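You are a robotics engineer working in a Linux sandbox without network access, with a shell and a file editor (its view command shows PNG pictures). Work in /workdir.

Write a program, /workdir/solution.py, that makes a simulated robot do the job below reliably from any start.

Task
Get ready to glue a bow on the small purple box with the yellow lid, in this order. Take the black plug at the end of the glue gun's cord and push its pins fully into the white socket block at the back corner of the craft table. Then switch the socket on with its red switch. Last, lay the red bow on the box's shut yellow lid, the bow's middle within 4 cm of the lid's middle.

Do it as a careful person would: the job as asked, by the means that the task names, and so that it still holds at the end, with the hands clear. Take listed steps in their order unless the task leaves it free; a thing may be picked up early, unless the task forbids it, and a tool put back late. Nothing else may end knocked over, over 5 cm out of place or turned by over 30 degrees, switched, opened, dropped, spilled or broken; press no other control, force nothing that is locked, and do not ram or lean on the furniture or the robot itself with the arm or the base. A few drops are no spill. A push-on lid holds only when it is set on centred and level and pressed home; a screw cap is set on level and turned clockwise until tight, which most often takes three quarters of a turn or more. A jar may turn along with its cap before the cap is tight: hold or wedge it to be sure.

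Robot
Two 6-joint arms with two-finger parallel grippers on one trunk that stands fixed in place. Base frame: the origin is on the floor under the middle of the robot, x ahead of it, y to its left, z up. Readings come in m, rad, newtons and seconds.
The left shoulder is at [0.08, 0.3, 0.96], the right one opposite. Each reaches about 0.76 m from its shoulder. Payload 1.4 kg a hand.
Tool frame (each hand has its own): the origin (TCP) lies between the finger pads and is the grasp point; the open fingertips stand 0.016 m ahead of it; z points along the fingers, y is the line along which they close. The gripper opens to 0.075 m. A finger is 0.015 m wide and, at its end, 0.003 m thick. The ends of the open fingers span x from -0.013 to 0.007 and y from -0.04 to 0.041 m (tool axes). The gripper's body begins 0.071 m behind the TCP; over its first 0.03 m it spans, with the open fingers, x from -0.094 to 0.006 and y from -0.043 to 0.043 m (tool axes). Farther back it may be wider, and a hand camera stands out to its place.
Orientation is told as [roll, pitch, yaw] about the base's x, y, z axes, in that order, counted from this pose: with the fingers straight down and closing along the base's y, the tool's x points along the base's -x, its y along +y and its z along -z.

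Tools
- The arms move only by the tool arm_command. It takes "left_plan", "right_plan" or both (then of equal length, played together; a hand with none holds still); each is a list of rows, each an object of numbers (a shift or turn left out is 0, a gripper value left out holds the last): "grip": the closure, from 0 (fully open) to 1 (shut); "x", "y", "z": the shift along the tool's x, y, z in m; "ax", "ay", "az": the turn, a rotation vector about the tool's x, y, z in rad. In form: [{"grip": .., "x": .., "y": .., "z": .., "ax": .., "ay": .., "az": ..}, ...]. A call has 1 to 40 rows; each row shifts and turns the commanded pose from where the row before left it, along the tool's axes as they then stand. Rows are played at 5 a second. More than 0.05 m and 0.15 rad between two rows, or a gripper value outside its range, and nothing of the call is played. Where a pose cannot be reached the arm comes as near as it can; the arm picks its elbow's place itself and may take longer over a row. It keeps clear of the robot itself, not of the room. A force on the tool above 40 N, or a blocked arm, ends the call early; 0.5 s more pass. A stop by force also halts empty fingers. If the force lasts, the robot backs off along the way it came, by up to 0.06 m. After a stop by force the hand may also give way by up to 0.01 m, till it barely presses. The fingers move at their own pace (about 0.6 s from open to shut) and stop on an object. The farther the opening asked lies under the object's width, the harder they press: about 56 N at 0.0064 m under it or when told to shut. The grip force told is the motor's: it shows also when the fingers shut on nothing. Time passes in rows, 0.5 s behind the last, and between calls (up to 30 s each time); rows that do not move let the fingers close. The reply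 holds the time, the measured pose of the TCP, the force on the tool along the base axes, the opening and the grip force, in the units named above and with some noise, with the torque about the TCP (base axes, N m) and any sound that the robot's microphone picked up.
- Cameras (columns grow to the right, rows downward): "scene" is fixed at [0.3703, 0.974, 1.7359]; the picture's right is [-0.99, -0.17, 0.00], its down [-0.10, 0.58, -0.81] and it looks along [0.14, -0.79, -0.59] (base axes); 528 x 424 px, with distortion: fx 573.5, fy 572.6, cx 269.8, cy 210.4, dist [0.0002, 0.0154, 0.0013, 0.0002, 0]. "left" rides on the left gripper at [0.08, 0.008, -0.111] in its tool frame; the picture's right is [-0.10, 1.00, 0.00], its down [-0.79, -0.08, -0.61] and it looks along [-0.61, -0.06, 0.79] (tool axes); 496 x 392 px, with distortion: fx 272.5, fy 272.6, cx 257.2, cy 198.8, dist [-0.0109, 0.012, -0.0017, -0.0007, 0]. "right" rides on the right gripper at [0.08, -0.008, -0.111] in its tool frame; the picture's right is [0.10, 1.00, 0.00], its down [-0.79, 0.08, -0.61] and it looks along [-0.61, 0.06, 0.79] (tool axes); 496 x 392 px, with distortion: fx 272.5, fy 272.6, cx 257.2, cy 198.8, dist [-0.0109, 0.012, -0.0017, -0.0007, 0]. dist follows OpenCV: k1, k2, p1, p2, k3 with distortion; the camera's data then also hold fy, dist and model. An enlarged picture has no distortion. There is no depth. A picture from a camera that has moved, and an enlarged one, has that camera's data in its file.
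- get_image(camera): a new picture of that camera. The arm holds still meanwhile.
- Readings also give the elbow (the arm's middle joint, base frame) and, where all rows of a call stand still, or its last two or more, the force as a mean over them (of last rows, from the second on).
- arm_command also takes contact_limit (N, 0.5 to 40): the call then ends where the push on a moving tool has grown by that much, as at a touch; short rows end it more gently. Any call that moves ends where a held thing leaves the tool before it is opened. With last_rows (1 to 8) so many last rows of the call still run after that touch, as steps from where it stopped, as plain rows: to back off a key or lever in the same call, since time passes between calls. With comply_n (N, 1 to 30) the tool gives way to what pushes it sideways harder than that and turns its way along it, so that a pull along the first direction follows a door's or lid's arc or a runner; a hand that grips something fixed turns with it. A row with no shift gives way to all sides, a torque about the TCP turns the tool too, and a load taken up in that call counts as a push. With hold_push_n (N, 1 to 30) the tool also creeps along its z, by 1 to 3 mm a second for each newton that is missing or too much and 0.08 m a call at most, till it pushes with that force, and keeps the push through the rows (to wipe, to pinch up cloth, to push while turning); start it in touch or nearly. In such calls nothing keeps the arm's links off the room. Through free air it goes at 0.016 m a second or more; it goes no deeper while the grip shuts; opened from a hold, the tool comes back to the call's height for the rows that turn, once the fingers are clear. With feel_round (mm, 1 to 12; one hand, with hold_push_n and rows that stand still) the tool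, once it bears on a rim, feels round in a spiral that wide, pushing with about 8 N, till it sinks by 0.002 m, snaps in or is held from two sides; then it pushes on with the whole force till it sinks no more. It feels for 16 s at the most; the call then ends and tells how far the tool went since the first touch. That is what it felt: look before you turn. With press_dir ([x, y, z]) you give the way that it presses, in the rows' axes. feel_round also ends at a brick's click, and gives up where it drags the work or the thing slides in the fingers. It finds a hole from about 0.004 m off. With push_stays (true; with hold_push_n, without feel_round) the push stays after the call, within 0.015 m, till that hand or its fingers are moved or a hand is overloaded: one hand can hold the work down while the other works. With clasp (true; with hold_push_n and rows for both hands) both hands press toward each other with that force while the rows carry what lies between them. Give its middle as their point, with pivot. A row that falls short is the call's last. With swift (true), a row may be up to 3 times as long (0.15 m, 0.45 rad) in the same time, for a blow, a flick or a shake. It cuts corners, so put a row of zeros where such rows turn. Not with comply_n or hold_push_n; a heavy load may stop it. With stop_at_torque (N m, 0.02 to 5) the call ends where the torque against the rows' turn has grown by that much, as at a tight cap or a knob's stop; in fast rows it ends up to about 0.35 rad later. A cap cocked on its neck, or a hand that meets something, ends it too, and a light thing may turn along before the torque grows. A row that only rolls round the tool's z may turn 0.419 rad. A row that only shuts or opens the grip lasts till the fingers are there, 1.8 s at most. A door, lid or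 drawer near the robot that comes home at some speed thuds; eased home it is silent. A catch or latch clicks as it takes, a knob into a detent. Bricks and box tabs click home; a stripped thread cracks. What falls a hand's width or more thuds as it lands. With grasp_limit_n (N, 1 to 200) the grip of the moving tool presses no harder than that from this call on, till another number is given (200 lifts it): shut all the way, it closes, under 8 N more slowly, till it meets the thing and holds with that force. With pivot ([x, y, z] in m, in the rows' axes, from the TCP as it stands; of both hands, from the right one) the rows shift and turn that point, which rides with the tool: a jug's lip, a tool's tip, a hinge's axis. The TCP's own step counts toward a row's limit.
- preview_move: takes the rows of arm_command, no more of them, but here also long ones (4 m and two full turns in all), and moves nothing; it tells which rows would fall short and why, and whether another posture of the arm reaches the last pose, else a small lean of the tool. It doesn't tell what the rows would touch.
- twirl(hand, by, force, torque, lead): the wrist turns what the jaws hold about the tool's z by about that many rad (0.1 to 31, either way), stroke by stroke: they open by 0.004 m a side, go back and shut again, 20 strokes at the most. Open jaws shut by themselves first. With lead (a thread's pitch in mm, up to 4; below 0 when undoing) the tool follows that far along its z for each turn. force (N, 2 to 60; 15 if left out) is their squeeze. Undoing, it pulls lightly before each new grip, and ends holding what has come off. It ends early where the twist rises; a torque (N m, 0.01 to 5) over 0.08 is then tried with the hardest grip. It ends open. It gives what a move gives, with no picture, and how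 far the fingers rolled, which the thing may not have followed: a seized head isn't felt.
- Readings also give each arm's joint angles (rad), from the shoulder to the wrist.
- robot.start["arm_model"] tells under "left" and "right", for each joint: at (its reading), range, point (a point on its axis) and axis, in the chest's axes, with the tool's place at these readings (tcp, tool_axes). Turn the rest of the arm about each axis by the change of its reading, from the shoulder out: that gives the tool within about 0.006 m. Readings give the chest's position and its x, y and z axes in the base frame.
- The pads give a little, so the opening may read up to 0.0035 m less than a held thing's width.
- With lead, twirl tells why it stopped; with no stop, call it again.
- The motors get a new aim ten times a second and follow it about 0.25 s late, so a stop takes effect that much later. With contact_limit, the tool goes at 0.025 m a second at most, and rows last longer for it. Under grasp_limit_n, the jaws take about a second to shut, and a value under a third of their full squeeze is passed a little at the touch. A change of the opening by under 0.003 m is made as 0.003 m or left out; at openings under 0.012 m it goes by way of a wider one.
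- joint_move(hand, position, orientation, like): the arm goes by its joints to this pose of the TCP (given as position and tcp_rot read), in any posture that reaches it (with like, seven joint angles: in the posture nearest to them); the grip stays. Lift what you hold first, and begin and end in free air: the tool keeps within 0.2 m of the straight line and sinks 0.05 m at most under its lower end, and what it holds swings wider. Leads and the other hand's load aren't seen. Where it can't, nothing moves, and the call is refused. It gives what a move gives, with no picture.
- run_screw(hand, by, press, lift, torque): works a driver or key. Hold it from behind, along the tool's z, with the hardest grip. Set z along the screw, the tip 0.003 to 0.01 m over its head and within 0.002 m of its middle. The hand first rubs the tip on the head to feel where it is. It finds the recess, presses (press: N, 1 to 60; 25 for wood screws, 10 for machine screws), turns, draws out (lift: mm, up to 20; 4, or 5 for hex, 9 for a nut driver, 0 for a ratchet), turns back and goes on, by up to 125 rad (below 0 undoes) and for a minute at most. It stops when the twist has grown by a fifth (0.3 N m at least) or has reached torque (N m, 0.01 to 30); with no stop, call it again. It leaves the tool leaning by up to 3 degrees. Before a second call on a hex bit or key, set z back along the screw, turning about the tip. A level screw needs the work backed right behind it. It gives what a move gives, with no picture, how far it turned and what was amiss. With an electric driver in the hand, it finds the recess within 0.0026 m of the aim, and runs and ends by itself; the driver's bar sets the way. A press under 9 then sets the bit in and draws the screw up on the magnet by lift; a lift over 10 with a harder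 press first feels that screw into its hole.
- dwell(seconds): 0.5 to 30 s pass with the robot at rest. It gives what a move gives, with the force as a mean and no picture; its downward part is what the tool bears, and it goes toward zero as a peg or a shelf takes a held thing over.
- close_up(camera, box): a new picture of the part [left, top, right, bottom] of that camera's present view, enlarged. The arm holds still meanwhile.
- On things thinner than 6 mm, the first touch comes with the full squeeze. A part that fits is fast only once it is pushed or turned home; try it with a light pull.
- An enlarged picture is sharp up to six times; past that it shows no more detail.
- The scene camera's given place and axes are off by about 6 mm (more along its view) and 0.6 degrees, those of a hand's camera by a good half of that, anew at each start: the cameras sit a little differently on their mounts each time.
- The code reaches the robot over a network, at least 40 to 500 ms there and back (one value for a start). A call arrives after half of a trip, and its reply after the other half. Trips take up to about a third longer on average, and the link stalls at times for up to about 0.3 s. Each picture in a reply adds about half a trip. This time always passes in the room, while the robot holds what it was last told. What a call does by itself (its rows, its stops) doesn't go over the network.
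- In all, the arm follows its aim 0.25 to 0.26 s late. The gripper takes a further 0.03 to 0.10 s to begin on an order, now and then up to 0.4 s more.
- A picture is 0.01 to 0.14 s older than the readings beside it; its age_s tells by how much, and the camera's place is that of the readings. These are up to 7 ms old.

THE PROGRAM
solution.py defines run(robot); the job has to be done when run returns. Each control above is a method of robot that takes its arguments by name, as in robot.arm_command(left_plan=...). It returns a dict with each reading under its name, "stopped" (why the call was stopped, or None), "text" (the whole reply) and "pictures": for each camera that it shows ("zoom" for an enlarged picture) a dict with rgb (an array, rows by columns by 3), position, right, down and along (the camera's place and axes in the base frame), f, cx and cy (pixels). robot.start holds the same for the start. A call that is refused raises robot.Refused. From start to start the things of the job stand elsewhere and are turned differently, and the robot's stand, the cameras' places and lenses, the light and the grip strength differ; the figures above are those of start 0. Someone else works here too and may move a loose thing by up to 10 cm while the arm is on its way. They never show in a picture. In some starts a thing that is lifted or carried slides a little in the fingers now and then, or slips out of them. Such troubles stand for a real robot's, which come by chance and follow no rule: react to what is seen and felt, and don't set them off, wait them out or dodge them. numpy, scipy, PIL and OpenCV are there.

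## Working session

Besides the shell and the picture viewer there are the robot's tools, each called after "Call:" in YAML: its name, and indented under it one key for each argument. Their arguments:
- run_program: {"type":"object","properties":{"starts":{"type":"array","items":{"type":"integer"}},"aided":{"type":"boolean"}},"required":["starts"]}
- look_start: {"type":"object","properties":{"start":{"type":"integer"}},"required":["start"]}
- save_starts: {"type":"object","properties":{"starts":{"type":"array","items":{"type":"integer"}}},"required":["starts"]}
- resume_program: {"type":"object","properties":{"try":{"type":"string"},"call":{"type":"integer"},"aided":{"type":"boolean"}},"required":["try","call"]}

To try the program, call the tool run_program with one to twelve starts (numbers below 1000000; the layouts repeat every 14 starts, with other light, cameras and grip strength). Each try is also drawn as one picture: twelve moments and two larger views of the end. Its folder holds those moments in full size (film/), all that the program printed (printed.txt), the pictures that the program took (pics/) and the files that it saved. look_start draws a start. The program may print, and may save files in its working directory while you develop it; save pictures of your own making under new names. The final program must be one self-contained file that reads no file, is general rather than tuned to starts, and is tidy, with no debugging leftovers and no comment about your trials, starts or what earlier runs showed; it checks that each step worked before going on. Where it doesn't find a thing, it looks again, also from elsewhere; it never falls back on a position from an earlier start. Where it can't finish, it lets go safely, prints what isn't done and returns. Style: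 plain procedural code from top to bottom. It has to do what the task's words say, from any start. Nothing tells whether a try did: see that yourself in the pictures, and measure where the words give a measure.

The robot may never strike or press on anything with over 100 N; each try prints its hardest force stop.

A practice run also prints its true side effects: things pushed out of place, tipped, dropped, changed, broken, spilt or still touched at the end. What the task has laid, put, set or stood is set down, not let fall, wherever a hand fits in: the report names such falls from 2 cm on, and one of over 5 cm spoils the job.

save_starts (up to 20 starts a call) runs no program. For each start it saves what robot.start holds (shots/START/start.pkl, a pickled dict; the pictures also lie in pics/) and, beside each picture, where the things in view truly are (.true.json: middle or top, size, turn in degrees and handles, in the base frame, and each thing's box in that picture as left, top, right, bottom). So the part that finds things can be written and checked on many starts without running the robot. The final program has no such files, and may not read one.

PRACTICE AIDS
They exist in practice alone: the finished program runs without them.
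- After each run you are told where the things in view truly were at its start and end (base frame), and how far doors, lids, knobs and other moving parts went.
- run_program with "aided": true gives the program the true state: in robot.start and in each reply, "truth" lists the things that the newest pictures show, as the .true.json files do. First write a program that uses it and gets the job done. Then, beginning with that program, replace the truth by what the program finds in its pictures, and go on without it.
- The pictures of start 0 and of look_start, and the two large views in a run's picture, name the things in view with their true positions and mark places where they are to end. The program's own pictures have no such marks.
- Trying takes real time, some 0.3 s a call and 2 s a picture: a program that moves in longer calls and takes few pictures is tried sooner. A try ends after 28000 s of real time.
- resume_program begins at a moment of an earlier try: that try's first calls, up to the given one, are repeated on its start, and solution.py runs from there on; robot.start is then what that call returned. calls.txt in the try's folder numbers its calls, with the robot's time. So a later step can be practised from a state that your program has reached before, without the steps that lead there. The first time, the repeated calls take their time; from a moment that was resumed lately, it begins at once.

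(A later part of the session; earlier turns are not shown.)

```bash
cd /workdir && cat src/70_bow.py src/90_run.py src/dev.py; cat pr.sh resume.py sub.py offl.py mont.py
```

```text
# ---------------------------------------------------------------- the lid and the bow
# Each is a dict: 'at' is its middle, 'heading' that of its long side.

HAND_BALLS = np.array([[0.08, 0, -0.111, 0.03], [-0.045, 0, -0.14, 0.04], [-0.07, 0, -0.21, 0.06],
                       [-0.07, 0.025, -0.086, 0.03], [-0.07, -0.025, -0.086, 0.03],
                       [-0.03, 0.055, -0.07, 0.025], [-0.03, -0.055, -0.07, 0.025],
                       [-0.01, 0.035, -0.02, 0.015], [-0.01, -0.035, -0.02, 0.015]])    # tool axes, and radius
BOW_OPENING = 0.048


def see_lid(view):
    """The lid: the place where its rectangle best covers what is yellow at its height. None if it doesn't show."""
    cell = 0.004
    x, y = np.meshgrid(np.arange(0.1, 0.95, cell), np.arange(-0.8, 0.2, cell), indexing='ij')
    grid = np.stack([x, y, np.full_like(x, LID_Z)], -1)
    pixels = project(view, grid)
    yellow, black = (sample(colour_mask(view, name).astype(np.float32), pixels) for name in ('yellow', 'black'))
    plan = np.float32(np.where(yellow > 0.5, 1, -1.0 * (black < 0.5)) * in_picture(view, pixels))
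    offsets = np.stack(np.meshgrid(*[np.arange(-36, 37) * cell] * 2, indexing='ij'), -1)
    best = (0, None)
    for yaw in range(0, 180, 3):
        outside = (np.abs(offsets @ about_z(yaw)[:2, :2]) - LID_HALF).max(-1)
        shape = np.float32(np.where(outside < 0, 1, -1.0 * (outside < 0.016)))
        score = cv2.filter2D(plan, -1, shape, borderType=cv2.BORDER_CONSTANT)
        score *= cv2.filter2D(np.float32(yellow), -1, np.float32(outside < 0)) > 0.3 * (outside < 0).sum()
        if score.max() > best[0]:
            best = score.max(), dict(at=grid.reshape(-1, 3)[score.argmax()], heading=yaw)
    trace('see_lid', best[0] * cell ** 2 / (4 * LID_HALF.prod()), best[1], truth('keepsake box'))  #D
    return best[1] if best[0] * cell ** 2 > 0.45 * 4 * LID_HALF.prod() else None


def fit_lid(view, lid):
    """The view with its camera moved so that the lid's edges fall on their pictures; None if too few do."""
    axes, x = about_z(lid['heading']), np.zeros(6)
    outward = np.repeat([[1.0, 0, 0], [-1, 0, 0], [0, 1, 0], [0, -1, 0]], 20, 0)
    along = np.cross(UP, outward)
    points = lid['at'] + ((outward + along * np.tile(np.linspace(-0.85, 0.85, 20), 4)[:, None]) * np.r_[LID_HALF, 0]) @ axes.T
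    outward, along = outward @ axes.T, along @ axes.T
    points -= np.outer(((view['t'] - points) * outward).sum(1) > 0, LID_THICKNESS * UP)
    yellow, black = (colour_mask(view, name).astype(np.float32) for name in ('yellow', 'black'))
    for reach in (0.025, 0.01, 0.004):
        steps = np.linspace(-reach, reach, 81)[:, None]
        pixels = project(moved(view, x), points[:, None] + steps * outward[:, None])
        inside = sample(yellow, pixels)
        index = np.cumsum(inside - 0.5, 1).argmax(1)
        seen, beyond = (pixels[np.arange(80), np.clip(index + k, 0, 80)] for k in (0, 8))
        good = (index > 3) & (index < 77) & in_picture(view, beyond) & (sample(black, beyond) < 0.5)
        if good.sum() < 25:
            return None

        def misfit(x):
            edge = project(moved(view, x), points)
            line = unit(project(moved(view, x), points + 0.01 * along) - edge)
            return ((edge - seen)[:, 0] * line[:, 1] - (edge - seen)[:, 1] * line[:, 0])[good]

        x = robust_fit(misfit, x, [0.05] * 3 + [0.02] * 3, max(1, 300 * reach))
    fitting = (np.abs(misfit(x)) < 2).sum()
    trace('fit_lid', fitting, good.reshape(4, 20).sum(1), np.degrees(x[:3]), x[3:] * 1000)  #D
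    return moved(view, x) if fitting >= 30 else None


def sight_lid():
    """Measure the lid with the right hand and correct its readings by it. Returns the lid and the view, or None."""
    view = whole_view('right')
    lid = see_lid(view)
    better = None if lid is None else fit_lid(view, lid)
    if better is None:
        return None
    correct_readings(view, better)
    drift = arms['right']['shift'] * [1, 1, 0]
    lid['at'], better['t'] = lid['at'] - drift, better['t'] - drift
    arms['right']['shift'] -= drift
    trace('lid', lid, np.degrees(turn_vector(arms['right']['turn'])), arms['right']['shift'] * 1000)  #D
    return lid, better


def find_lid():
    spots = [(0.48, -0.43, LID_Z), (0.5, -0.28, LID_Z), (0.4, -0.52, LID_Z)]
    for distance, swing in ((0.3, 0), (0.33, 15), (0.28, -15)):
        near = search('right', spots, see_lid, 'the box')['at']
        cross_over('right', *look_pose('right', near, distance, swing), 1.03)
        sighted = sight_lid()
        if sighted is not None:
            return sighted
    raise GiveUp('the lid could not be measured')


def from_box(points, lid):
    """How far points lie from the box under this lid, its knob taken in."""
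    offsets = (points - lid['at']) @ about_z(lid['heading'])
    offsets[..., :2] = np.abs(offsets[..., :2])
    return np.linalg.norm(np.maximum(offsets - np.r_[LID_HALF, 0], 0), axis=-1)


def see_bow(view, near, radius):
    """The bow, known by its two red loops, on the level of a point that it lies near. None if it doesn't show."""
    found = blobs(view, colour_mask(view, 'red'), near[2], around(near, radius), 0.001, join=0.016)
    for b in found: trace('  red', b['at'], b['length'], b['width'], b['area'] * 1e4, b['heading'])  #D
    found = [b for b in found if 0.045 < b['length'] < 0.095 and 0.012 < b['width'] < 0.5 * b['length']]
    trace('see_bow', len(found), truth('bow'))  #D
    return min(found, key=lambda b: np.linalg.norm(b['at'] - near), default=None)


def recognise_bow(view):
    for blob in blobs(view, colour_mask(view, 'red'), BOW_Z, (0.2, 0.8, -0.62, 0.25), join=0.016):
        if 2e-4 < blob['area'] < 2e-3:
            bow = see_bow(close_view(view['camera'], blob['at'], 0.07), blob['at'], 0.07)
            if bow is not None:
                return bow
    return None


def find_bow():
    """Find the bow on the chest, and measure it from close above with the right hand."""
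    spots = [(0.5, -0.22, CHEST_Z), (0.6, -0.2, CHEST_Z), (0.42, -0.1, CHEST_Z), (0.55, -0.35, CHEST_Z)]
    for swing in (0, 20, -20):
        near = search('right', spots, recognise_bow, 'the red bow')['at']
        cross_over('right', *look_pose('right', near, 0.3, swing), 1.01)
        bow = see_bow(close_view('right', near, 0.08), near, 0.08) or recognise_bow(whole_view('right'))
        if bow is not None:
            return bow
    raise GiveUp('the red bow could not be measured')


def over_lid(lid, lean):
    """Tool axes for laying the bow on the lid, not pointing at its knob, and the lean that comes nearest to this one."""
    straight = heading(lid['at'] - arms['right']['points'][0])
    off = (lid['heading'] - straight + 90) % 180 - 90
    azimuth = straight + np.sign(off) * max(abs(off) - 45, 0)
    while lean < 55 and room('right', lid['at'] + 0.05 * UP, leaning(azimuth, lean)) < 0.2:
        lean += 3
    return leaning(azimuth, lean), lean


def choose_bow_grasp(bow, lid):
    """How far the fingers' azimuth is turned from the bow's heading, and their lean."""
    least, options = over_lid(lid, 10)[1], []
    for skew in (0, 10, -10, 20, -20, 30, -30, 40, -40):
        for side in (0, 180):
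            for lean in range(5, 50, 5):
                R = leaning(bow['heading'] + side + skew, lean)
                p = bow['at'] - BOW_HEIGHT * UP - R @ FINGERTIP
                clearance = (from_box(p + HAND_BALLS[:, :3] @ R.T, lid) - HAND_BALLS[:, 3]).min()
                margin = room('right', p + 0.01 * UP, R) if clearance > 0 else -1
                if margin > 0.05:
                    cost = (skew / 25) ** 2 + max(lean - 15, 0) / 15 + max(least - lean, 0) / 35
                    options.append((cost - 6 * min(margin, 0.3) - 150 * min(clearance, 0.018), side + skew, lean))
    if not options:
        raise GiveUp('no grasp of the bow can be reached')
    return min(options)[1:]


def grasp_bow(bow, lid):
    """Set the open fingertips down on both sides of the bow's knot and shut them. Returns their lean, or None."""
    skew, lean = choose_bow_grasp(bow, lid)
    R, at = leaning(bow['heading'] + skew, lean), bow['at']
    trace('bow grasp', heading(R[:, 1]) - 90, skew % 180, lean)  #D

    def tool_at(height):
        return at + (height - BOW_HEIGHT) * UP - R @ FINGERTIP

    grip('right', BOW_OPENING)
    if cross_over('right', tool_at(0.07), R, 1.01):
        return None
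    for height in (0.035, 0.014, 0.014, 0.014, None):
        bow = see_bow(close_view('right', at, 0.06), at, 0.06)
        if bow is None or np.linalg.norm(bow['at'] - at) > 0.04:
            return None
        at = bow['at']
        error = tool_at(0) - pose('right')[0]
        trace('bow error', error * 1000)  #D
        if height is None or np.linalg.norm(error) < 0.007:
            break
        if rise('right', tool_at(0.022)[2]) or travel('right', tool_at(height), R, pace=0.01):
            return None
        if height < 0.02:
            if not touch_down('right', tool_at(0), 0.02):
                return None
            p, axes = pose('right')
            trace('touched', p + axes @ FINGERTIP, at)  #D
            arms['right']['shift'][2] += at[2] - BOW_HEIGHT - (p + axes @ FINGERTIP)[2]
    take_hold('right', grasp_limit_n=20)
    trace('gap', state['right_finger_gap'], state['right_finger_force'])  #D
    return lean if holds('right') else None


def set_bow_down(lid, lean):
    """Carry the bow to the middle of the lid and set it down there. Returns whether it did."""
    close = False
    for _ in range(8):
        R, lean = over_lid(lid, lean)
        p = lid['at'] - R @ FINGERTIP
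        cross_over('right', p + 0.04 * UP if close else p - 0.12 * R[:, 2], R, 1.0 if close else 1.02)
        if not holds('right'):
            return False
        sighted = sight_lid()
        expected, lid = lid, (sighted or find_lid())[0]
        still = sighted is not None and np.linalg.norm(lid['at'] - expected['at']) < 0.025
        if close and still:
            p = lid['at'] - R @ FINGERTIP
            travel('right', p + 0.014 * UP, R, pace=0.01)
            return holds('right') and touch_down('right', p, 0.015) and holds('right')
        close = still
    return False


def lay_bow():
    """Lay the bow on the lid and check its place; a bow that got away or lies too far out is taken up again."""
    set_down = False
    for attempts_left in range(5, -1, -1):
        lid, view = find_lid()
        bow = see_bow(view, lid['at'] + BOW_HEIGHT * UP, 0.12)
        if bow is not None and from_box(bow['at'] - BOW_HEIGHT * UP, lid) > 0:
            bow = None
        trace('laid', bow and (bow['at'] - lid['at']) * 1000, set_down)  #D
        if set_down and bow is not None and np.linalg.norm((bow['at'] - lid['at'])[:2]) < 0.027:
            return
        if attempts_left:
            lean = grasp_bow(bow or find_bow(), lid)
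            set_down = lean is not None and set_bow_down(lid, lean)
            if not set_down:
                put_back('right')
            let_go('right')
    raise GiveUp('the bow got away too often')


def run(robot):
    robot = Recorder(robot)  #D
    set_up(robot)
    to_do = ['push the plug into the socket', 'switch the socket on', 'lay the bow on the lid']
    try:
        park('right')
        park('left')
        socket = find_socket()
        plug_in(socket)
        to_do.pop(0)
        switch_on(socket)
        to_do.pop(0)
        park('left')
        lay_bow()
        to_do.pop(0)
        park('right')
        print('All done.')
    except (GiveUp, robot.Refused) as reason:
        print(f"Not done: {'; '.join(to_do)} ({reason}).")
        whole_view('scene'); whole_view('left')  #D
        for hand in arms:
            put_back(hand)
            park(hand)
    finally:  #D
        robot.save()  #D




import pickle, sys
np.set_printoptions(precision=4, suppress=True, linewidth=200)
TRUTH = {}
STEPS = ('plug', 'bow')
LOG = []
VERBOSE = 'OFFLINE' in globals()
PROBES = []


class Recorder:
    def __init__(self, robot):
        self.robot, self.start, self.Refused, self.n = robot, robot.start, robot.Refused, 0
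        self.note(robot.start)

    def note(self, reply):
        for t in reply.get('truth') or []:
            if t['name'] != 'bow' or t['centre'][1] < 0.3:
                TRUTH[t['name']] = dict(t, n=self.n)

    def __getattr__(self, name):
        def method(**kw):
            reply = getattr(self.robot, name)(**kw)
            self.n += 1
            self.note(reply)
            extra = [l for l in reply['text'].split('\n') if not l.startswith(('left', 'right', 'chest', 'clock', 'stopped', 'stops so far', 'taken')) and 'times; it' not in l]
            if extra: trace('   text:', extra)
            return reply
        return method

    def save(self):
        pickle.dump(PROBES, open('probes.pkl', 'wb'))
        open('trace.txt', 'w').write('\n'.join(LOG) + '\n')


def truth(name):
    t = TRUTH.get(name)
    return None if t is None else ' '.join(str(t.get(k)) for k in ('centre', 'yaw', 'tilt', 'foot_top_z', 'now') if k in t) + ('' if t['n'] == state['robot'].n else ' (old)')


def true_tips():
    t, s = TRUTH.get('glue gun plug'), TRUTH.get('table socket')
    if t is None or s is None: return None
    d = (np.array(t['centre']) - s['centre']) * 1000
    return f"[{d[0]:.0f} {d[1]:.0f} {(t['centre'][2] - 0.0215 - 0.802) * 1000:.1f}] yaw {t['yaw']:.0f} tilt {t['tilt']}"


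def trace(*a):
    def f(x):
        if isinstance(x, np.ndarray): return '[' + ' '.join(f'{v:.1f}' if np.abs(x).max() > 1.2 else f'{v:.3f}' for v in x.ravel()) + ']'
        return f'{x:.3f}' if isinstance(x, (float, np.floating)) else str(x)
    line = ' '.join([f"#{getattr(state.get('robot'), 'n', 0)}", *map(f, a)])
    LOG.append(line)
    if VERBOSE: print(line)


def probed(fn):
    def wrapper(view, *a, **k):
        out = fn(view, *a, **k)
        PROBES.append(dict(fn=fn.__name__, n=state['robot'].n, view=dict(view, rgb=np.round(view['rgb']).astype(np.uint8)), a=pickle.loads(pickle.dumps(a)), k=k,
                           out=dict(out, rgb=None) if isinstance(out, dict) and 'rgb' in out else out, truth=dict(TRUTH), arms=pickle.loads(pickle.dumps(arms))))
        return out
    return wrapper


if 'OFFLINE' not in globals():
    for _name in ('fit_plug', 'fit_socket', 'see_plug', 'see_holes', 'see_lid', 'fit_lid', 'see_bow', 'rocker_is_on'):
        if _name in globals(): globals()[_name] = probed(globals()[_name])
#!/bin/bash
# pr.sh RUN [regex]
grep -E "${2:-.}" runs/$1/trace.txt | grep -v -E "^#[0-9]+ (  red|see_lid|fit_lid|lid |see_bow)" | cut -c1-${3:-170}
"""resume.py RUN N  < body  : solution.py whose run() restores the state at probe call N and runs body"""
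import sys,pickle,base64,zlib,subprocess,re,numpy as np
run,n=sys.argv[1],int(sys.argv[2])
subprocess.run(['python3','build.py'])
P=pickle.load(open(f'runs/{run}/probes.pkl','rb'))
ps=[p for p in P if p['n']<=n]
socket=[p['a'][0] for p in ps if p['fn']=='fit_socket']
pl=[p for p in ps if p['fn']=='fit_plug']
import glob,json
cams={}
for c in ('left','right','scene'):
    import cv2
    j=json.load(open(f'runs/{run}/pics/000_{c}.json')); im=cv2.imread(f'runs/{run}/pics/000_{c}.png')
    d=pickle.load(open(f"shots/{int(run.split('start')[1])%14}/start.pkl",'rb'))['pictures'][c]
    d=dict(d,rgb=im*0); d.update({k:j[k] for k in d if k in j}); cams[c]=d
print('arms from call',ps[-1]['n'])
blob=base64.b64encode(zlib.compress(pickle.dumps(dict(arms=ps[-1]['arms'],socket=socket[-1] if socket else None,cams=cams,plug=(pl[-1]['out'][0],{k:v for k,v in pl[-1]['view'].items() if k!='rgb'}) if pl else None)))).decode()
body=''.join('        '+l for l in sys.stdin)
s=open('solution.py').read()+f'''
def run(robot):
    import base64, zlib
    globals()['VERBOSE'] = True
    robot = Recorder(robot); robot.n = {n}
    B = pickle.loads(zlib.decompress(base64.b64decode("{blob}")))
    state.update(robot.start, robot=robot, cameras=B['cams']); arms.update(B['arms']); socket = B['socket']
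    call('dwell', seconds=0.5)
    if B['plug']:
        (c, A), v = B['plug']; p, R = tool_of(v); held = (R.T @ (c - p), R.T @ A)
    try:
{body}
    except GiveUp as reason:
        print('not done:', reason)
    finally:
        robot.save()
'''
compile(s,'s','exec'); open('solution.py','w').write(s)
def sub(f,a,b):
    f='/workdir/src/'+f; s=open(f).read(); assert s.count(a)==1,(f,a,s.count(a)); open(f,'w').write(s.replace(a,b))
def between(f,a,b,new):
    f='/workdir/src/'+f; s=open(f).read(); i=s.index(a); j=len(s) if b is None else s.index(b,i+1); open(f,'w').write(s[:i]+new+s[j:])
import json,pickle,numpy as np,cv2,sys
sys.path.insert(0,'/workdir')
import devsol as D
class Fake:
    class Refused(Exception): pass
    n=0
    def __init__(s,start): s.start=start
def load(s):
    d=pickle.load(open(f'/workdir/shots/{s}/start.pkl','rb')); D.set_up(Fake(d)); return d
def things(s):
    T={}
    for c in ['scene','left','right']:
        for t in json.load(open(f'/workdir/shots/{s}/pics/000_{c}.true.json'))['things']:
            if t['name']=='bow' and t['centre'][1]>0.3: continue
            T.setdefault(t['name'],t)
    return T
def spheres(gap):
    S=[(0.08,0,-0.111,0.03),(0.04,0,-0.125,0.015),(-0.045,0,-0.14,0.04),(-0.07,0,-0.21,0.06)]
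    for s in (1,-1): S+=[(-0.03,s*(gap/2+0.03),-0.07,0.025),(-0.01,s*(gap/2+0.012),-0.025,0.015),(-0.07,s*0.025,-0.086,0.03)]
    return np.array(S)
def obstacles(T):
    sx,sy=T['table socket']['centre'][:2]; X=T['keepsake box']
    return {'stamp':([sx-.26,sy-.45,.851],[.05,.026,.062],-82),'ink':([sx-.265,sy-.55,.827],[.09,.06,.014],-93),'timer':([sx+.04,sy-.58,.837],[.062,.062,.034],0),
     'jar':([sx+.04,sy-.23,.868],[.06,.06,.096],0),'spray':([sx+.04,sy-.35,.932],[.07,.09,.225],0),'sponge':([sx-.01,sy-.47,.836],[.1,.07,.032],0),'box':(np.r_[X['centre'][:2],.886],[.2,.14,.131],X['yaw']),
     'shelf':([sx+.06,0,1.27],[.2,1.5,.03],0),'wall':([sx+.16+.5,0,1],[1,3,3],0)}
def clear(T,p,R,gap):
    S=spheres(gap); c=p+S[:,:3]@R.T; out=[]
    for n,(at,size,yaw) in obstacles(T).items():
        d=np.linalg.norm(np.maximum(np.abs((c-at)@D.about_z(yaw))-np.array(size)/2,0),axis=1)-S[:,3]
        out.append((round(d.min(),3),n,int(d.argmin())))
    return min(out)
import cv2,glob,numpy as np,sys
def mont(ims,out,cols=3,size=(496,392)):
    ims=[cv2.resize(i,size) if i.shape[1::-1]!=size else i for i in ims]
    while len(ims)%cols: ims.append(np.zeros_like(ims[0]))
    cv2.imwrite(out,np.vstack([np.hstack(ims[i:i+cols]) for i in range(0,len(ims),cols)]))
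if __name__=='__main__':
    cols=int(sys.argv[1]); ims=[]
    for f in sys.argv[2:]:
        i=cv2.imread(f); cv2.putText(i,f.split('/')[-1][:-4],(4,16),0,0.5,(0,255,255),1); ims.append(i)
    mont(ims,'/workdir/pics/a.png',cols)
```

```bash
cd /workdir && ./pr.sh 015_start10 . 200 | sed -n 1,200p | grep -v "ring" | tail -75; ls runs/015_start10/pics | grep png | tail -30
```

```text
#34 held 0.750 [4.4 -5.7 8.5] [0.1 -6.5 -0.5] -144.000
#34 tips [-2.0 -10.0 52.9] [-0.4 -5.5 -0.8] true [-4 -10 52.5] yaw -92 tilt 4 lag [-1.9 12.4 -19.9 5.5 -2.5 -0.8]
#36 held 0.740 [4.7 -5.6 8.9] [-0.1 -3.2 -0.4] -150.502
#36 tips [-1.3 -0.3 15.6] [-0.4 -2.3 0.2] true [-2 0 16.5] yaw -90 tilt 1 lag [-2.4 9.7 -12.3 2.4 4.9 -1.5]
#38 held 0.760 [4.7 -5.6 8.9] [-0.029 -0.026 -0.563] -153.721
#38 tips [-1.7 0.4 10.7] [-0.2 -1.6 -0.0] true [-2 1 11.5] yaw -90 tilt 0 lag [0.2 9.2 -11.8 4.7 8.2 -4.3]
#40 held 0.750 [4.7 -5.6 8.8] [-0.106 0.080 -0.389] -153.747
#40 tips [-2.7 0.8 8.7] [-0.255 -0.857 0.287] true [-3 1 8.5] yaw -90 tilt 0 lag [2.0 12.4 -14.6 5.4 11.5 -3.6]
#42 held 0.730 [4.7 -5.6 8.8] [-0.115 -0.001 -0.386] -153.666
#42 tips [-1.4 3.5 5.4] [0.232 -0.487 0.473] true [-2 4 5.5] yaw -90 tilt 1 lag [0.3 4.4 1.5 -4.4 1.9 -5.3]
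#44 held 0.760 [4.7 -5.6 8.7] [-0.096 0.063 -0.406] -153.667
#44 tips [-1.0 3.1 5.4] [0.240 -0.329 0.370] true [-1 3 5.5] yaw -90 tilt 1 lag [3.7 5.0 -2.2 4.6 2.0 -3.6]
#46 held 0.730 [4.6 -5.6 8.9] [-0.091 -0.159 -0.379] -153.604
#46 tips [-2.9 1.3 4.8] [0.303 0.066 0.368] true [-3 1 5.5] yaw -90 tilt 1 lag [5.5 3.4 1.0 -3.5 3.0 -1.2]
#48 held 0.740 [4.6 -5.6 8.9] [-0.098 -0.019 -0.413] -153.763
#48 tips [-2.8 0.2 4.7] [0.243 0.227 0.313] true [-3 0 4.5] yaw -90 tilt 1 lag [5.2 4.7 -2.0 -2.6 0.5 -1.7]
#50 held 0.740 [4.7 -5.6 8.7] [-0.087 0.188 -0.409] -153.781
#50 tips [-2.0 -1.0 4.5] [0.381 0.046 0.306] true [-2 -1 4.5] yaw -90 tilt 1 lag [2.6 9.7 -0.6 -7.4 -2.0 -3.6]
#52 held 0.700 [4.7 -5.6 8.8] [-0.116 -0.142 -0.328] -153.593
#52 tips [-2.3 -1.2 2.1] [0.102 0.047 0.650] true [-2 -1 2.5] yaw -90 tilt 1 lag [0.1 5.5 -0.2 -8.8 -7.0 -6.3]
#54 held 0.750 [4.6 -5.6 8.9] [-0.080 -0.002 -0.435] -153.734
#54 tips [-0.6 -3.0 0.5] [-0.386 -0.071 0.192] true [-1 -3 1.5] yaw -91 tilt 1 lag [2.5 0.2 5.1 -10.8 3.3 -1.8]
#56 held 0.720 [4.7 -5.6 8.8] [-0.149 0.041 -0.368] -153.735
#56 tips [-0.6 -2.8 -0.0] [-0.340 0.048 0.051] true [-1 -3 0.5] yaw -91 tilt 1 lag [0.2 5.9 1.4 -12.5 3.4 -2.0]
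#58 held 0.750 [4.7 -5.6 8.7] [-0.025 0.095 -0.414] -153.694
#58 tips [2.9 -1.2 -0.3] [-0.024 -0.656 -0.057] true [2 -1 0.5] yaw -91 tilt 0 lag [-2.0 7.5 4.4 -5.0 0.9 -3.1]
#60 held 0.730 [4.5 -5.6 9.0] [-0.130 -0.320 -0.457] -153.600
#60 tips [3.0 -1.0 -1.0] [0.017 -0.664 -0.435] true [2 -1 -0.5] yaw -91 tilt 0 lag [-2.2 13.0 0.5 -3.8 1.3 -3.4]
#62 held 0.710 [4.6 -5.6 8.9] [-0.118 0.145 -0.373] -153.919
#62 tips [3.0 -1.0 -1.1] [0.046 -0.704 -0.462] true [2 -1 -0.5] yaw -91 tilt 0 lag [-3.1 17.0 2.6 -9.0 1.0 -4.2]
#64 held 0.710 [4.6 -5.6 8.8] [-0.115 0.019 -0.386] -153.774
#64 tips [3.2 -1.0 -1.2] [-0.074 -0.878 -0.640] true [2 -1 -0.5] yaw -91 tilt 0 lag [-4.2 21.1 4.5 -14.2 0.6 -5.2]
#66 held 0.710 [4.6 -5.6 8.9] [-0.095 -0.021 -0.373] -153.754
#66 tips [3.3 -1.0 -1.3] [0.190 -0.875 -0.691] true [2 -1 -0.5] yaw -91 tilt 0 lag [-4.8 25.3 6.3 -19.4 0.6 -7.5]
#68 held 0.720 [4.6 -5.6 8.9] [-0.107 -0.003 -0.404] -153.775
#68 tips [3.1 -1.0 -1.1] [0.086 -0.609 -0.815] true [2 -1 -0.5] yaw -91 tilt 0 lag [-6.0 29.0 9.1 -25.0 0.1 -8.5]
#70 held 0.720 [4.5 -5.6 8.9] [-0.117 -0.061 -0.422] -153.777
#70 tips [2.9 -1.0 -0.9] [0.047 -0.595 -0.896] true [2 -1 -0.5] yaw -91 tilt 0 lag [-6.6 33.1 10.7 -30.2 1.9 -9.1]
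#72 held 0.720 [4.6 -5.6 8.8] [-0.105 0.099 -0.361] -153.838
#72 tips [3.0 -1.0 -1.0] [-0.004 -0.791 -0.881] true [2 -1 -0.5] yaw -91 tilt 0 lag [-7.2 38.8 9.0 -32.4 1.9 -9.6]
#74 held 0.720 [4.6 -5.6 8.9] [-0.087 -0.012 -0.397] -153.738
#74 tips [3.0 -1.0 -1.0] [-0.040 -0.727 -0.952] true [2 -1 -0.5] yaw -91 tilt 0 lag [-7.8 44.7 7.1 -33.7 2.2 -10.3]
#76 held 0.730 [4.6 -5.6 8.9] [-0.079 0.011 -0.409] -153.750
#76 tips [2.9 -1.0 -0.9] [-0.234 -0.782 -0.901] true [2 -1 -0.5] yaw -91 tilt 0 lag [-7.8 47.9 11.2 -40.3 3.2 -10.3]
#78 held 0.730 [4.5 -5.7 9.0] [-0.089 -0.045 -0.450] -153.738
#78 tips [3.0 -1.0 -1.1] [-0.300 -0.622 -1.067] true [2 -1 -0.5] yaw -91 tilt 0 lag [-7.9 50.9 15.4 -47.2 6.2 -10.4]
#80 held 0.720 [4.6 -5.6 8.9] [-0.092 0.086 -0.413] -153.782
#80 tips [2.9 -0.9 -1.0] [-0.219 -0.657 -1.056] true [2 -1 -0.5] yaw -91 tilt 1 lag [-9.3 55.2 16.9 -51.8 3.8 -13.4]
#83 held 0.770 [4.7 -5.6 8.7] [-0.078 0.135 -0.369] -153.695
#83 tips [-6.4 0.2 16.9] [-0.272 0.822 -0.026] true [-6 0 17.5] yaw -90 tilt 2 lag [-4.1 -23.5 -1.2 1.3 4.8 7.6]
#85 held 0.720 [4.7 -5.6 8.8] [-0.036 0.047 -0.422] -153.555
#85 tips [-3.9 0.8 17.8] [-0.206 0.360 -0.027] true [-3 1 17.5] yaw -90 tilt 1 lag [-2.0 -16.0 6.3 -9.4 7.9 10.3]
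#87 held 0.750 [4.7 -5.7 8.9] [-0.037 -0.054 -0.430] -153.497
#87 tips [-1.4 1.3 17.4] [-0.062 -0.447 -0.036] true [-1 1 18.5] yaw -90 tilt 1 lag [-0.6 -10.5 14.4 -15.0 9.4 11.0]
#89 held 0.740 [4.7 -5.8 9.0] [-0.037 0.171 -0.378] -153.515
#89 tips [-2.5 1.0 11.0] [-0.044 -0.136 0.054] true [-3 1 12.5] yaw -90 tilt 1 lag [1.2 -3.4 -2.9 1.0 11.5 12.9]
#91 held 0.670 [4.7 -6.1 9.7] [0.037 0.094 -0.430] -153.241
#91 tips [-1.8 2.1 8.8] [0.378 -0.058 0.273] true [-3 2 12.5] yaw -90 tilt 1 lag [0.8 -0.0 2.3 -4.7 5.7 10.4]
#93 held 0.680 [5.8 -6.9 9.7] [-0.1 3.1 -0.7] -152.838
#93 tips [-3.3 1.1 1.1] [0.4 2.8 0.1] true [-4 2 9.5] yaw -90 tilt 1 lag [0.9 0.7 1.6 -3.4 2.9 7.0]
#95 held 0.460 [9.8 -9.6 13.6] [0.024 -0.917 -0.610] -148.885
#95 tips [1.0 -0.1 -21.4] [1.1 1.6 0.2] true [-4 2 9.5] yaw -90 tilt 1 lag [2.1 6.2 -0.1 -6.2 3.6 6.1]
#97 held 0.070 [10.9 -22.3 43.4] [0.2 1.3 0.2] -147.158
#97 tips [-13.3 -2.7 -50.3] [0.9 3.1 0.2] true [-10 0 1.5] yaw -90 tilt 3 lag [1.1 -10.3 -6.3 -10.9 -0.5 1.5]
#98 stop left stopped in row 8 (left hand): the arm was blocked; the commanded pose is now the measured one
#98 pressed 35 False
#99 stop left stopped in row 8 (left hand): the arm was blocked; the commanded pose is now the measured one
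#99 pressed 38 False
#104 in socket 0.070 [-1.1 -8.4 22.9] [12.7 -10.2 14.1] [0.566, 0.399, 0.821] -80.0 28 [0.793, 0.85]
#106 see_plug 0.783 0.420 [0.574 -0.028 0.926] -100.792 1.497 [0.566, 0.399, 0.821] -80.0 28 [0.793, 0.85]
#107 see_plug 0.793 0.040 [0.104 0.313 0.853] 86.051 0.152 [0.566, 0.399, 0.821] -80.0 28 [0.793, 0.85]
#115 see_plug 0.510 0.000 [0.127 -0.008 0.864] -90.000 0.000 [0.566, 0.399, 0.821] -80.0 28 [0.793, 0.85]
#116 see_plug 0.865 0.020 [0.412 -0.277 0.867] 39.053 1.489 [0.566, 0.399, 0.821] -80.0 28 [0.793, 0.85]
#119 see_plug 0.815 0.040 [0.429 0.289 0.875] -11.355 1.626 [0.566, 0.399, 0.821] -80.0 28 [0.793, 0.85]
#121 see_plug 0.801 0.410 [0.587 -0.042 0.888] 79.837 0.419 [0.566, 0.399, 0.821] -80.0 28 [0.793, 0.85]
081_zoom.png
084_zoom.png
086_zoom.png
088_zoom.png
091_zoom.png
093_zoom.png
095_zoom.png
099_zoom.png
101_zoom.png
104_zoom.png
106_zoom.png
108_zoom.png
111_zoom.png
113_zoom.png
115_zoom.png
124_zoom.png
125_scene.png
126_zoom.png
127_zoom.png
131_left.png
133_left.png
135_left.png
136_zoom.png
137_zoom.png
140_left.png
141_zoom.png
142_scene.png
143_zoom.png
144_scene.png
145_left.png
```

```bash
cd /workdir && P=runs/015_start10/pics; python3 mont.py 3 $P/101_zoom.png $P/104_zoom.png $P/106_zoom.png $P/108_zoom.png $P/111_zoom.png $P/113_zoom.png $P/115_zoom.png $P/124_zoom.png $P/125_scene.png
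```

```text
(no output)
```

View /workdir/pics/a.png

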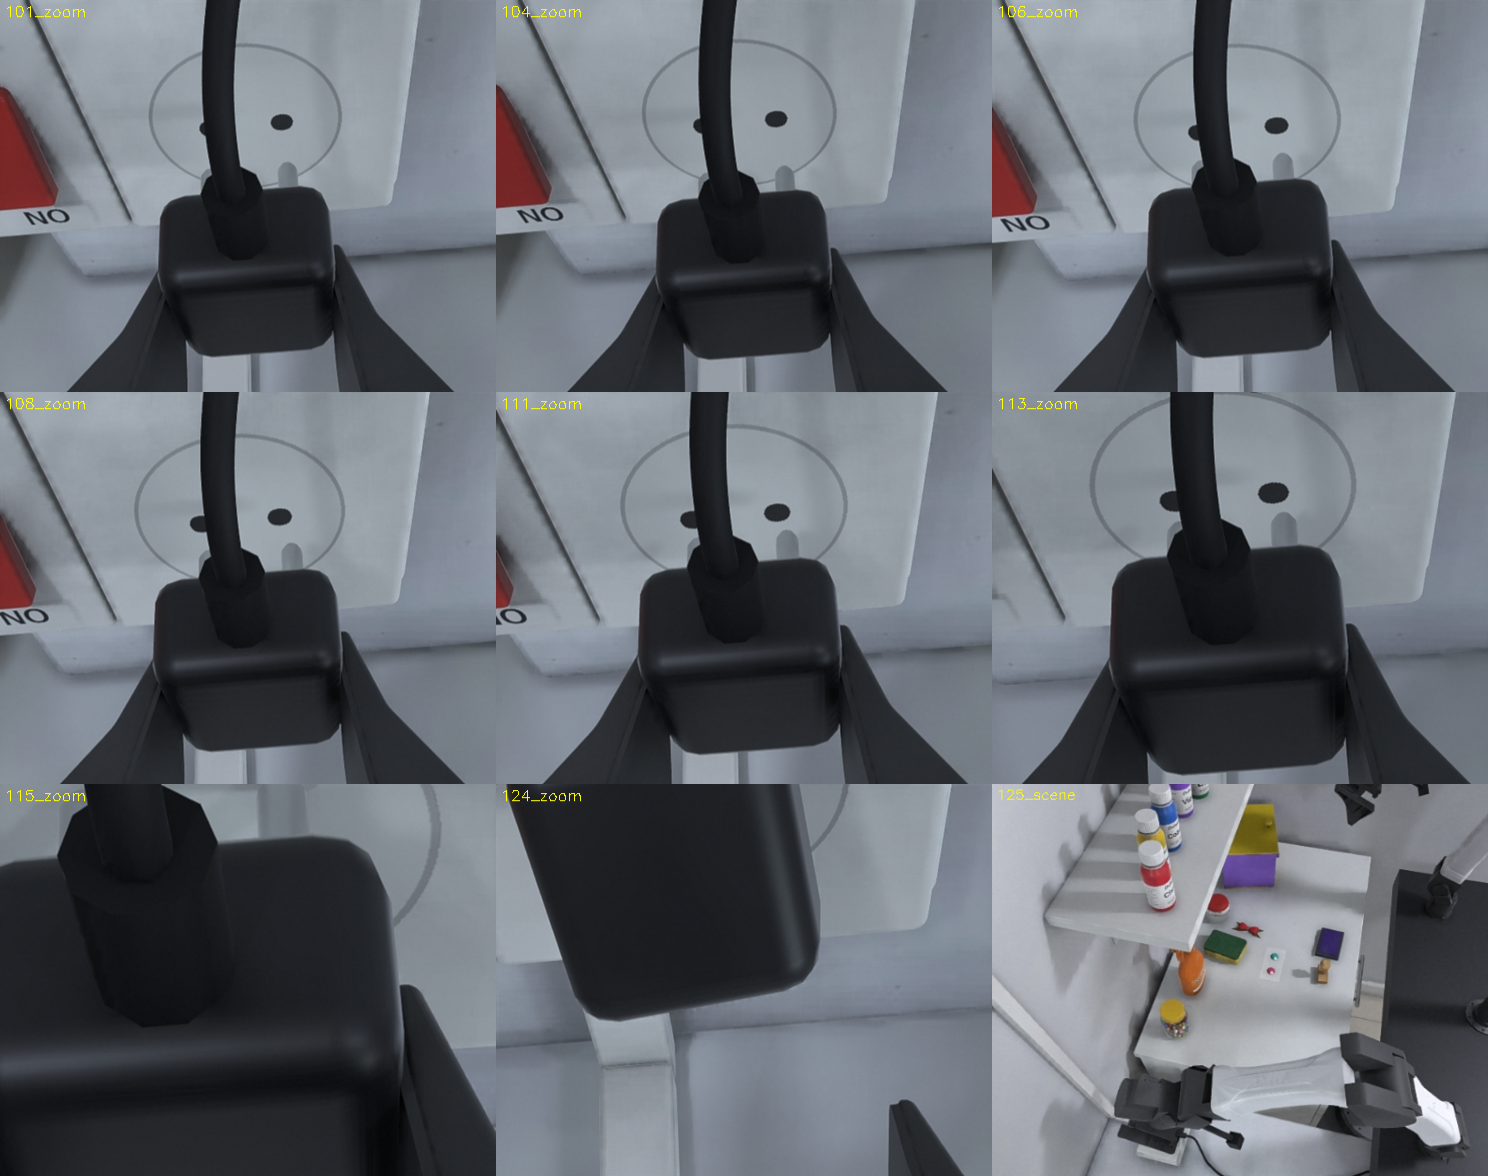

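```bash
cd /workdir && ./pr.sh 015_start10 "ring|tips" 150 | sed -n 1,200p | tail -24; ./pr.sh 015_start10 . 200 | head -24
```

```text
#72 tips [3.0 -1.0 -1.0] [-0.004 -0.791 -0.881] true [2 -1 -0.5] yaw -91 tilt 0 lag [-7.2 38.8 9.0 -32.4 1.9 -9.6]
#74 ring 48 17 [-0.030 0.084 -0.029] [0.110 0.008 0.363]
#74 tips [3.0 -1.0 -1.0] [-0.040 -0.727 -0.952] true [2 -1 -0.5] yaw -91 tilt 0 lag [-7.8 44.7 7.1 -33.7 2.2 -10.3]
#76 ring 51 17 [-0.110 -0.058 0.082] [-0.173 -0.072 0.081]
#76 tips [2.9 -1.0 -0.9] [-0.234 -0.782 -0.901] true [2 -1 -0.5] yaw -91 tilt 0 lag [-7.8 47.9 11.2 -40.3 3.2 -10.3]
#78 ring 46 17 [-0.034 0.205 -0.127] [0.423 0.379 0.462]
#78 tips [3.0 -1.0 -1.1] [-0.300 -0.622 -1.067] true [2 -1 -0.5] yaw -91 tilt 0 lag [-7.9 50.9 15.4 -47.2 6.2 -10.4]
#80 ring 49 17 [0.123 -0.100 -0.016] [-0.254 -0.379 -0.002]
#80 tips [2.9 -0.9 -1.0] [-0.219 -0.657 -1.056] true [2 -1 -0.5] yaw -91 tilt 1 lag [-9.3 55.2 16.9 -51.8 3.8 -13.4]
#83 ring 67 20 [-0.232 -0.148 0.166] [-0.4 1.5 -1.9]
#83 tips [-6.4 0.2 16.9] [-0.272 0.822 -0.026] true [-6 0 17.5] yaw -90 tilt 2 lag [-4.1 -23.5 -1.2 1.3 4.8 7.6]
#85 ring 68 21 [-0.032 0.019 0.034] [-0.306 -0.126 0.224]
#85 tips [-3.9 0.8 17.8] [-0.206 0.360 -0.027] true [-3 1 17.5] yaw -90 tilt 1 lag [-2.0 -16.0 6.3 -9.4 7.9 10.3]
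#87 ring 71 22 [0.094 -0.281 -0.072] [-0.114 0.285 -0.404]
#87 tips [-1.4 1.3 17.4] [-0.062 -0.447 -0.036] true [-1 1 18.5] yaw -90 tilt 1 lag [-0.6 -10.5 14.4 -15.0 9.4 11.0]
#89 ring 66 22 [0.019 0.058 0.079] [0.432 0.022 -0.275]
#89 tips [-2.5 1.0 11.0] [-0.044 -0.136 0.054] true [-3 1 12.5] yaw -90 tilt 1 lag [1.2 -3.4 -2.9 1.0 11.5 12.9]
#91 ring 65 24 [0.027 -0.217 0.057] [0.391 0.892 -0.808]
#91 tips [-1.8 2.1 8.8] [0.378 -0.058 0.273] true [-3 2 12.5] yaw -90 tilt 1 lag [0.8 -0.0 2.3 -4.7 5.7 10.4]
#93 ring 61 24 [0.163 -0.535 -0.163] [2.0 1.1 -2.4]
#93 tips [-3.3 1.1 1.1] [0.4 2.8 0.1] true [-4 2 9.5] yaw -90 tilt 1 lag [0.9 0.7 1.6 -3.4 2.9 7.0]
#95 ring 42 24 [0.6 -1.2 0.0] [6.4 -0.1 -5.9]
#95 tips [1.0 -0.1 -21.4] [1.1 1.6 0.2] true [-4 2 9.5] yaw -90 tilt 1 lag [2.1 6.2 -0.1 -6.2 3.6 6.1]
#97 tips [-13.3 -2.7 -50.3] [0.9 3.1 0.2] true [-10 0 1.5] yaw -90 tilt 3 lag [1.1 -10.3 -6.3 -10.9 -0.5 1.5]
#13 ring 90 30 [-2.3 -2.2 -2.1] [-12.5 11.0 0.8]
#13 socket [0.583 0.389 0.802] -3.162 [-2.3 -2.2 -2.1] [0.000 0.000 0.005] [0.58, 0.4, 0.791] -90.0 0 [0.78, 0.802]
#15 see_plug 0.783 0.410 [0.588 -0.043 0.886] 79.772 0.265 [0.523, 0.078, 0.841] -108.0 0 [0.82, 0.863]
#16 see_plug 0.927 0.930 [0.524 0.072 0.850] -18.377 0.185 [0.523, 0.078, 0.841] -108.0 0 [0.82, 0.863]
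#20 see_plug 0.949 0.920 [0.523 0.072 0.855] -21.158 3.597 [0.523, 0.078, 0.841] -108.0 0 [0.82, 0.863]
#20 choice -21.158 36
#25 grasp 0.070 0.910 [22.8 -0.3 -72.5] [1.1 2.4 0.2] [0.524 0.072 0.854] [0.523, 0.078, 0.841] -108.0 0 [0.82, 0.863]
#27 grasp 0.035 0.820 [10.3 1.7 -31.5] [-0.114 0.413 0.023] [0.524 0.074 0.854] [0.523, 0.078, 0.841] -108.0 0 [0.82, 0.863]
#29 grasp 0.000 0.850 [-1.0 1.5 1.4] [-0.054 -0.496 0.646] [0.523 0.074 0.853] [0.523, 0.078, 0.841] -108.0 0 [0.82, 0.863]
#30 gap 0.036 50.500
#34 ring 71 24 [-0.022 0.027 -0.172] [2.1 -3.6 -0.5]
#34 held 0.750 [4.4 -5.7 8.5] [0.1 -6.5 -0.5] -144.000
#34 tips [-2.0 -10.0 52.9] [-0.4 -5.5 -0.8] true [-4 -10 52.5] yaw -92 tilt 4 lag [-1.9 12.4 -19.9 5.5 -2.5 -0.8]
#36 ring 70 20 [-0.018 0.079 -0.007] [1.9 0.2 -1.4]
#36 held 0.740 [4.7 -5.6 8.9] [-0.1 -3.2 -0.4] -150.502
#36 tips [-1.3 -0.3 15.6] [-0.4 -2.3 0.2] true [-2 0 16.5] yaw -90 tilt 1 lag [-2.4 9.7 -12.3 2.4 4.9 -1.5]
#38 ring 67 22 [0.054 -0.056 -0.114] [-0.274 -0.135 -0.025]
#38 held 0.760 [4.7 -5.6 8.9] [-0.029 -0.026 -0.563] -153.721
#38 tips [-1.7 0.4 10.7] [-0.2 -1.6 -0.0] true [-2 1 11.5] yaw -90 tilt 0 lag [0.2 9.2 -11.8 4.7 8.2 -4.3]
#40 ring 61 22 [0.018 0.200 0.136] [0.394 0.154 0.317]
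#40 held 0.750 [4.7 -5.6 8.8] [-0.106 0.080 -0.389] -153.747
#40 tips [-2.7 0.8 8.7] [-0.255 -0.857 0.287] true [-3 1 8.5] yaw -90 tilt 0 lag [2.0 12.4 -14.6 5.4 11.5 -3.6]
#42 ring 59 28 [-0.093 -0.169 0.080] [-0.4 2.1 -0.5]
#42 held 0.730 [4.7 -5.6 8.8] [-0.115 -0.001 -0.386] -153.666
```

```bash
cd /workdir && grep -E "bow|touched|gap|laid|stop|lid |  red" runs/015_start4/trace.txt | grep -v see_lid | cut -c1-190 | tail -70
```

```text
#178 touched [0.603 -0.205 0.829] [0.603 -0.206 0.827]
#179   red [0.588 -0.193 0.827] 0.048 0.015 6.690 125.479
#179 see_bow 1 [0.621, -0.223, 0.825] -55.0 0 [0.82, 0.831]
#179 bow error [-15.1 12.4 -0.0]
#180 gap 0.000 0.100
#186 fit_lid 63 [20.0 20.0 3.0 20.0] [-0.086 0.069 0.084] [-29.1 13.8 25.0]
#186 lid {'at': array([ 0.4971, -0.4179,  0.951 ]), 'heading': 81} [-1.2 -1.1 0.5] [0.0 0.0 6.6]
#186 see_bow 0 [0.621, -0.223, 0.825] -55.0 0 [0.82, 0.831]
#186 laid None False
#188   red [0.634 -0.232 0.827] 0.064 0.018 9.830 119.612
#188 see_bow 1 [0.621, -0.223, 0.825] -55.0 0 [0.82, 0.831]
#191   red [0.618 -0.222 0.827] 0.057 0.022 10.650 124.904
#191 see_bow 1 [0.621, -0.223, 0.825] -55.0 0 [0.82, 0.831]
#191 bow grasp -45.096 10 35
#196   red [0.626 -0.226 0.827] 0.064 0.021 12.050 125.024
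#196 see_bow 1 [0.621, -0.223, 0.825] -55.0 0 [0.82, 0.831]
#196 bow error [12.4 -3.5 -65.4]
#198   red [0.629 -0.231 0.827] 0.069 0.022 13.690 124.924
#198 see_bow 1 [0.621, -0.223, 0.825] -55.0 0 [0.82, 0.831]
#198 bow error [8.6 -4.1 -20.5]
#204 touched [0.627 -0.232 0.826] [0.629 -0.231 0.827]
#205   red [0.620 -0.223 0.827] 0.065 0.020 12.230 125.395
#205 see_bow 1 [0.621, -0.223, 0.825] -55.0 0 [0.82, 0.831]
#205 bow error [-7.2 8.7 -0.0]
#212 touched [0.621 -0.223 0.832] [0.620 -0.223 0.827]
#213   red [0.601 -0.204 0.827] 0.052 0.017 8.100 125.133
#213 see_bow 1 [0.621, -0.223, 0.825] -55.0 0 [0.82, 0.831]
#213 bow error [-19.7 18.3 0.0]
#220 touched [0.600 -0.204 0.827] [0.601 -0.204 0.827]
#221   red [0.588 -0.193 0.827] 0.049 0.015 6.910 125.371
#221 see_bow 1 [0.621, -0.223, 0.825] -55.0 0 [0.82, 0.831]
#221 bow error [-12.0 10.7 -0.0]
#222 gap 0.000 0.000
#228 fit_lid 77 [20.0 20.0 17.0 20.0] [0.270 -0.024 -0.013] [-29.1 12.8 24.2]
#228 lid {'at': array([ 0.4971, -0.417 ,  0.951 ]), 'heading': 81} [-0.956 -1.117 0.528] [0.0 0.0 6.5]
#228 see_bow 0 [0.621, -0.223, 0.825] -55.0 0 [0.82, 0.831]
#228 laid None False
#230   red [0.634 -0.232 0.827] 0.064 0.018 9.840 119.828
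#230 see_bow 1 [0.621, -0.223, 0.825] -55.0 0 [0.82, 0.831]
#233   red [0.619 -0.222 0.827] 0.057 0.022 10.780 124.510
#233 see_bow 1 [0.621, -0.223, 0.825] -55.0 0 [0.82, 0.831]
#233 bow grasp -45.490 10 35
#238   red [0.626 -0.226 0.827] 0.063 0.021 12.000 124.757
#238 see_bow 1 [0.621, -0.223, 0.825] -55.0 0 [0.82, 0.831]
#238 bow error [11.1 -2.6 -65.7]
#240   red [0.628 -0.230 0.827] 0.067 0.022 13.230 124.567
#240 see_bow 1 [0.621, -0.223, 0.825] -55.0 0 [0.82, 0.831]
#240 bow error [4.3 -3.8 -30.2]
#246 touched [0.623 -0.231 0.826] [0.628 -0.230 0.827]
#247   red [0.620 -0.223 0.827] 0.065 0.020 12.050 125.313
#247 see_bow 1 [0.621, -0.223, 0.825] -55.0 0 [0.82, 0.831]
#247 bow error [-3.1 8.0 -0.1]
#254 touched [0.619 -0.222 0.826] [0.620 -0.223 0.827]
#255   red [0.606 -0.214 0.827] 0.059 0.018 9.850 128.107
#255 see_bow 1 [0.617, -0.226, 0.825] -52.0 0 [0.82, 0.831]
#255 bow error [-12.6 8.4 -0.0]
#267 touched [0.606 -0.214 0.816] [0.606 -0.214 0.827]
#268   red [0.610 -0.219 0.827] 0.064 0.019 11.760 128.129
#268 see_bow 1 [0.617, -0.226, 0.825] -52.0 0 [0.82, 0.831]
#268 bow error [4.1 -4.9 0.0]
#269 gap 0.016 15.500
#272 fit_lid 70 [15.0 20.0 16.0 19.0] [-0.346 0.268 -0.378] [-2.9 13.2 6.1]
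#272 lid {'at': array([ 0.4958, -0.4244,  0.951 ]), 'heading': 81} [-1.3 -0.8 0.2] [0.0 0.0 4.7]
#274 fit_lid 46 [0.0 20.0 12.0 14.0] [-0.5 -0.9 -2.6] [2.5 -1.6 -5.6]
#274 lid {'at': array([ 0.4975, -0.4184,  0.951 ]), 'heading': 78} [-1.8 -1.7 -2.5] [0.0 0.0 1.2]
#287 fit_lid 80 [20.0 20.0 20.0 20.0] [0.614 0.575 -0.044] [-3.5 -2.1 6.2]
#287 lid {'at': array([ 0.4962, -0.4225,  0.951 ]), 'heading': 78} [-1.2 -1.1 -2.5] [0.0 0.0 5.9]
#287   red [0.506 -0.436 0.958] 0.058 0.019 9.360 124.682
#287 see_bow 1 [0.509, -0.436, 0.956] -51.0 0 [0.951, 0.962]
#287 laid [9.7 -13.6 7.0] True
```

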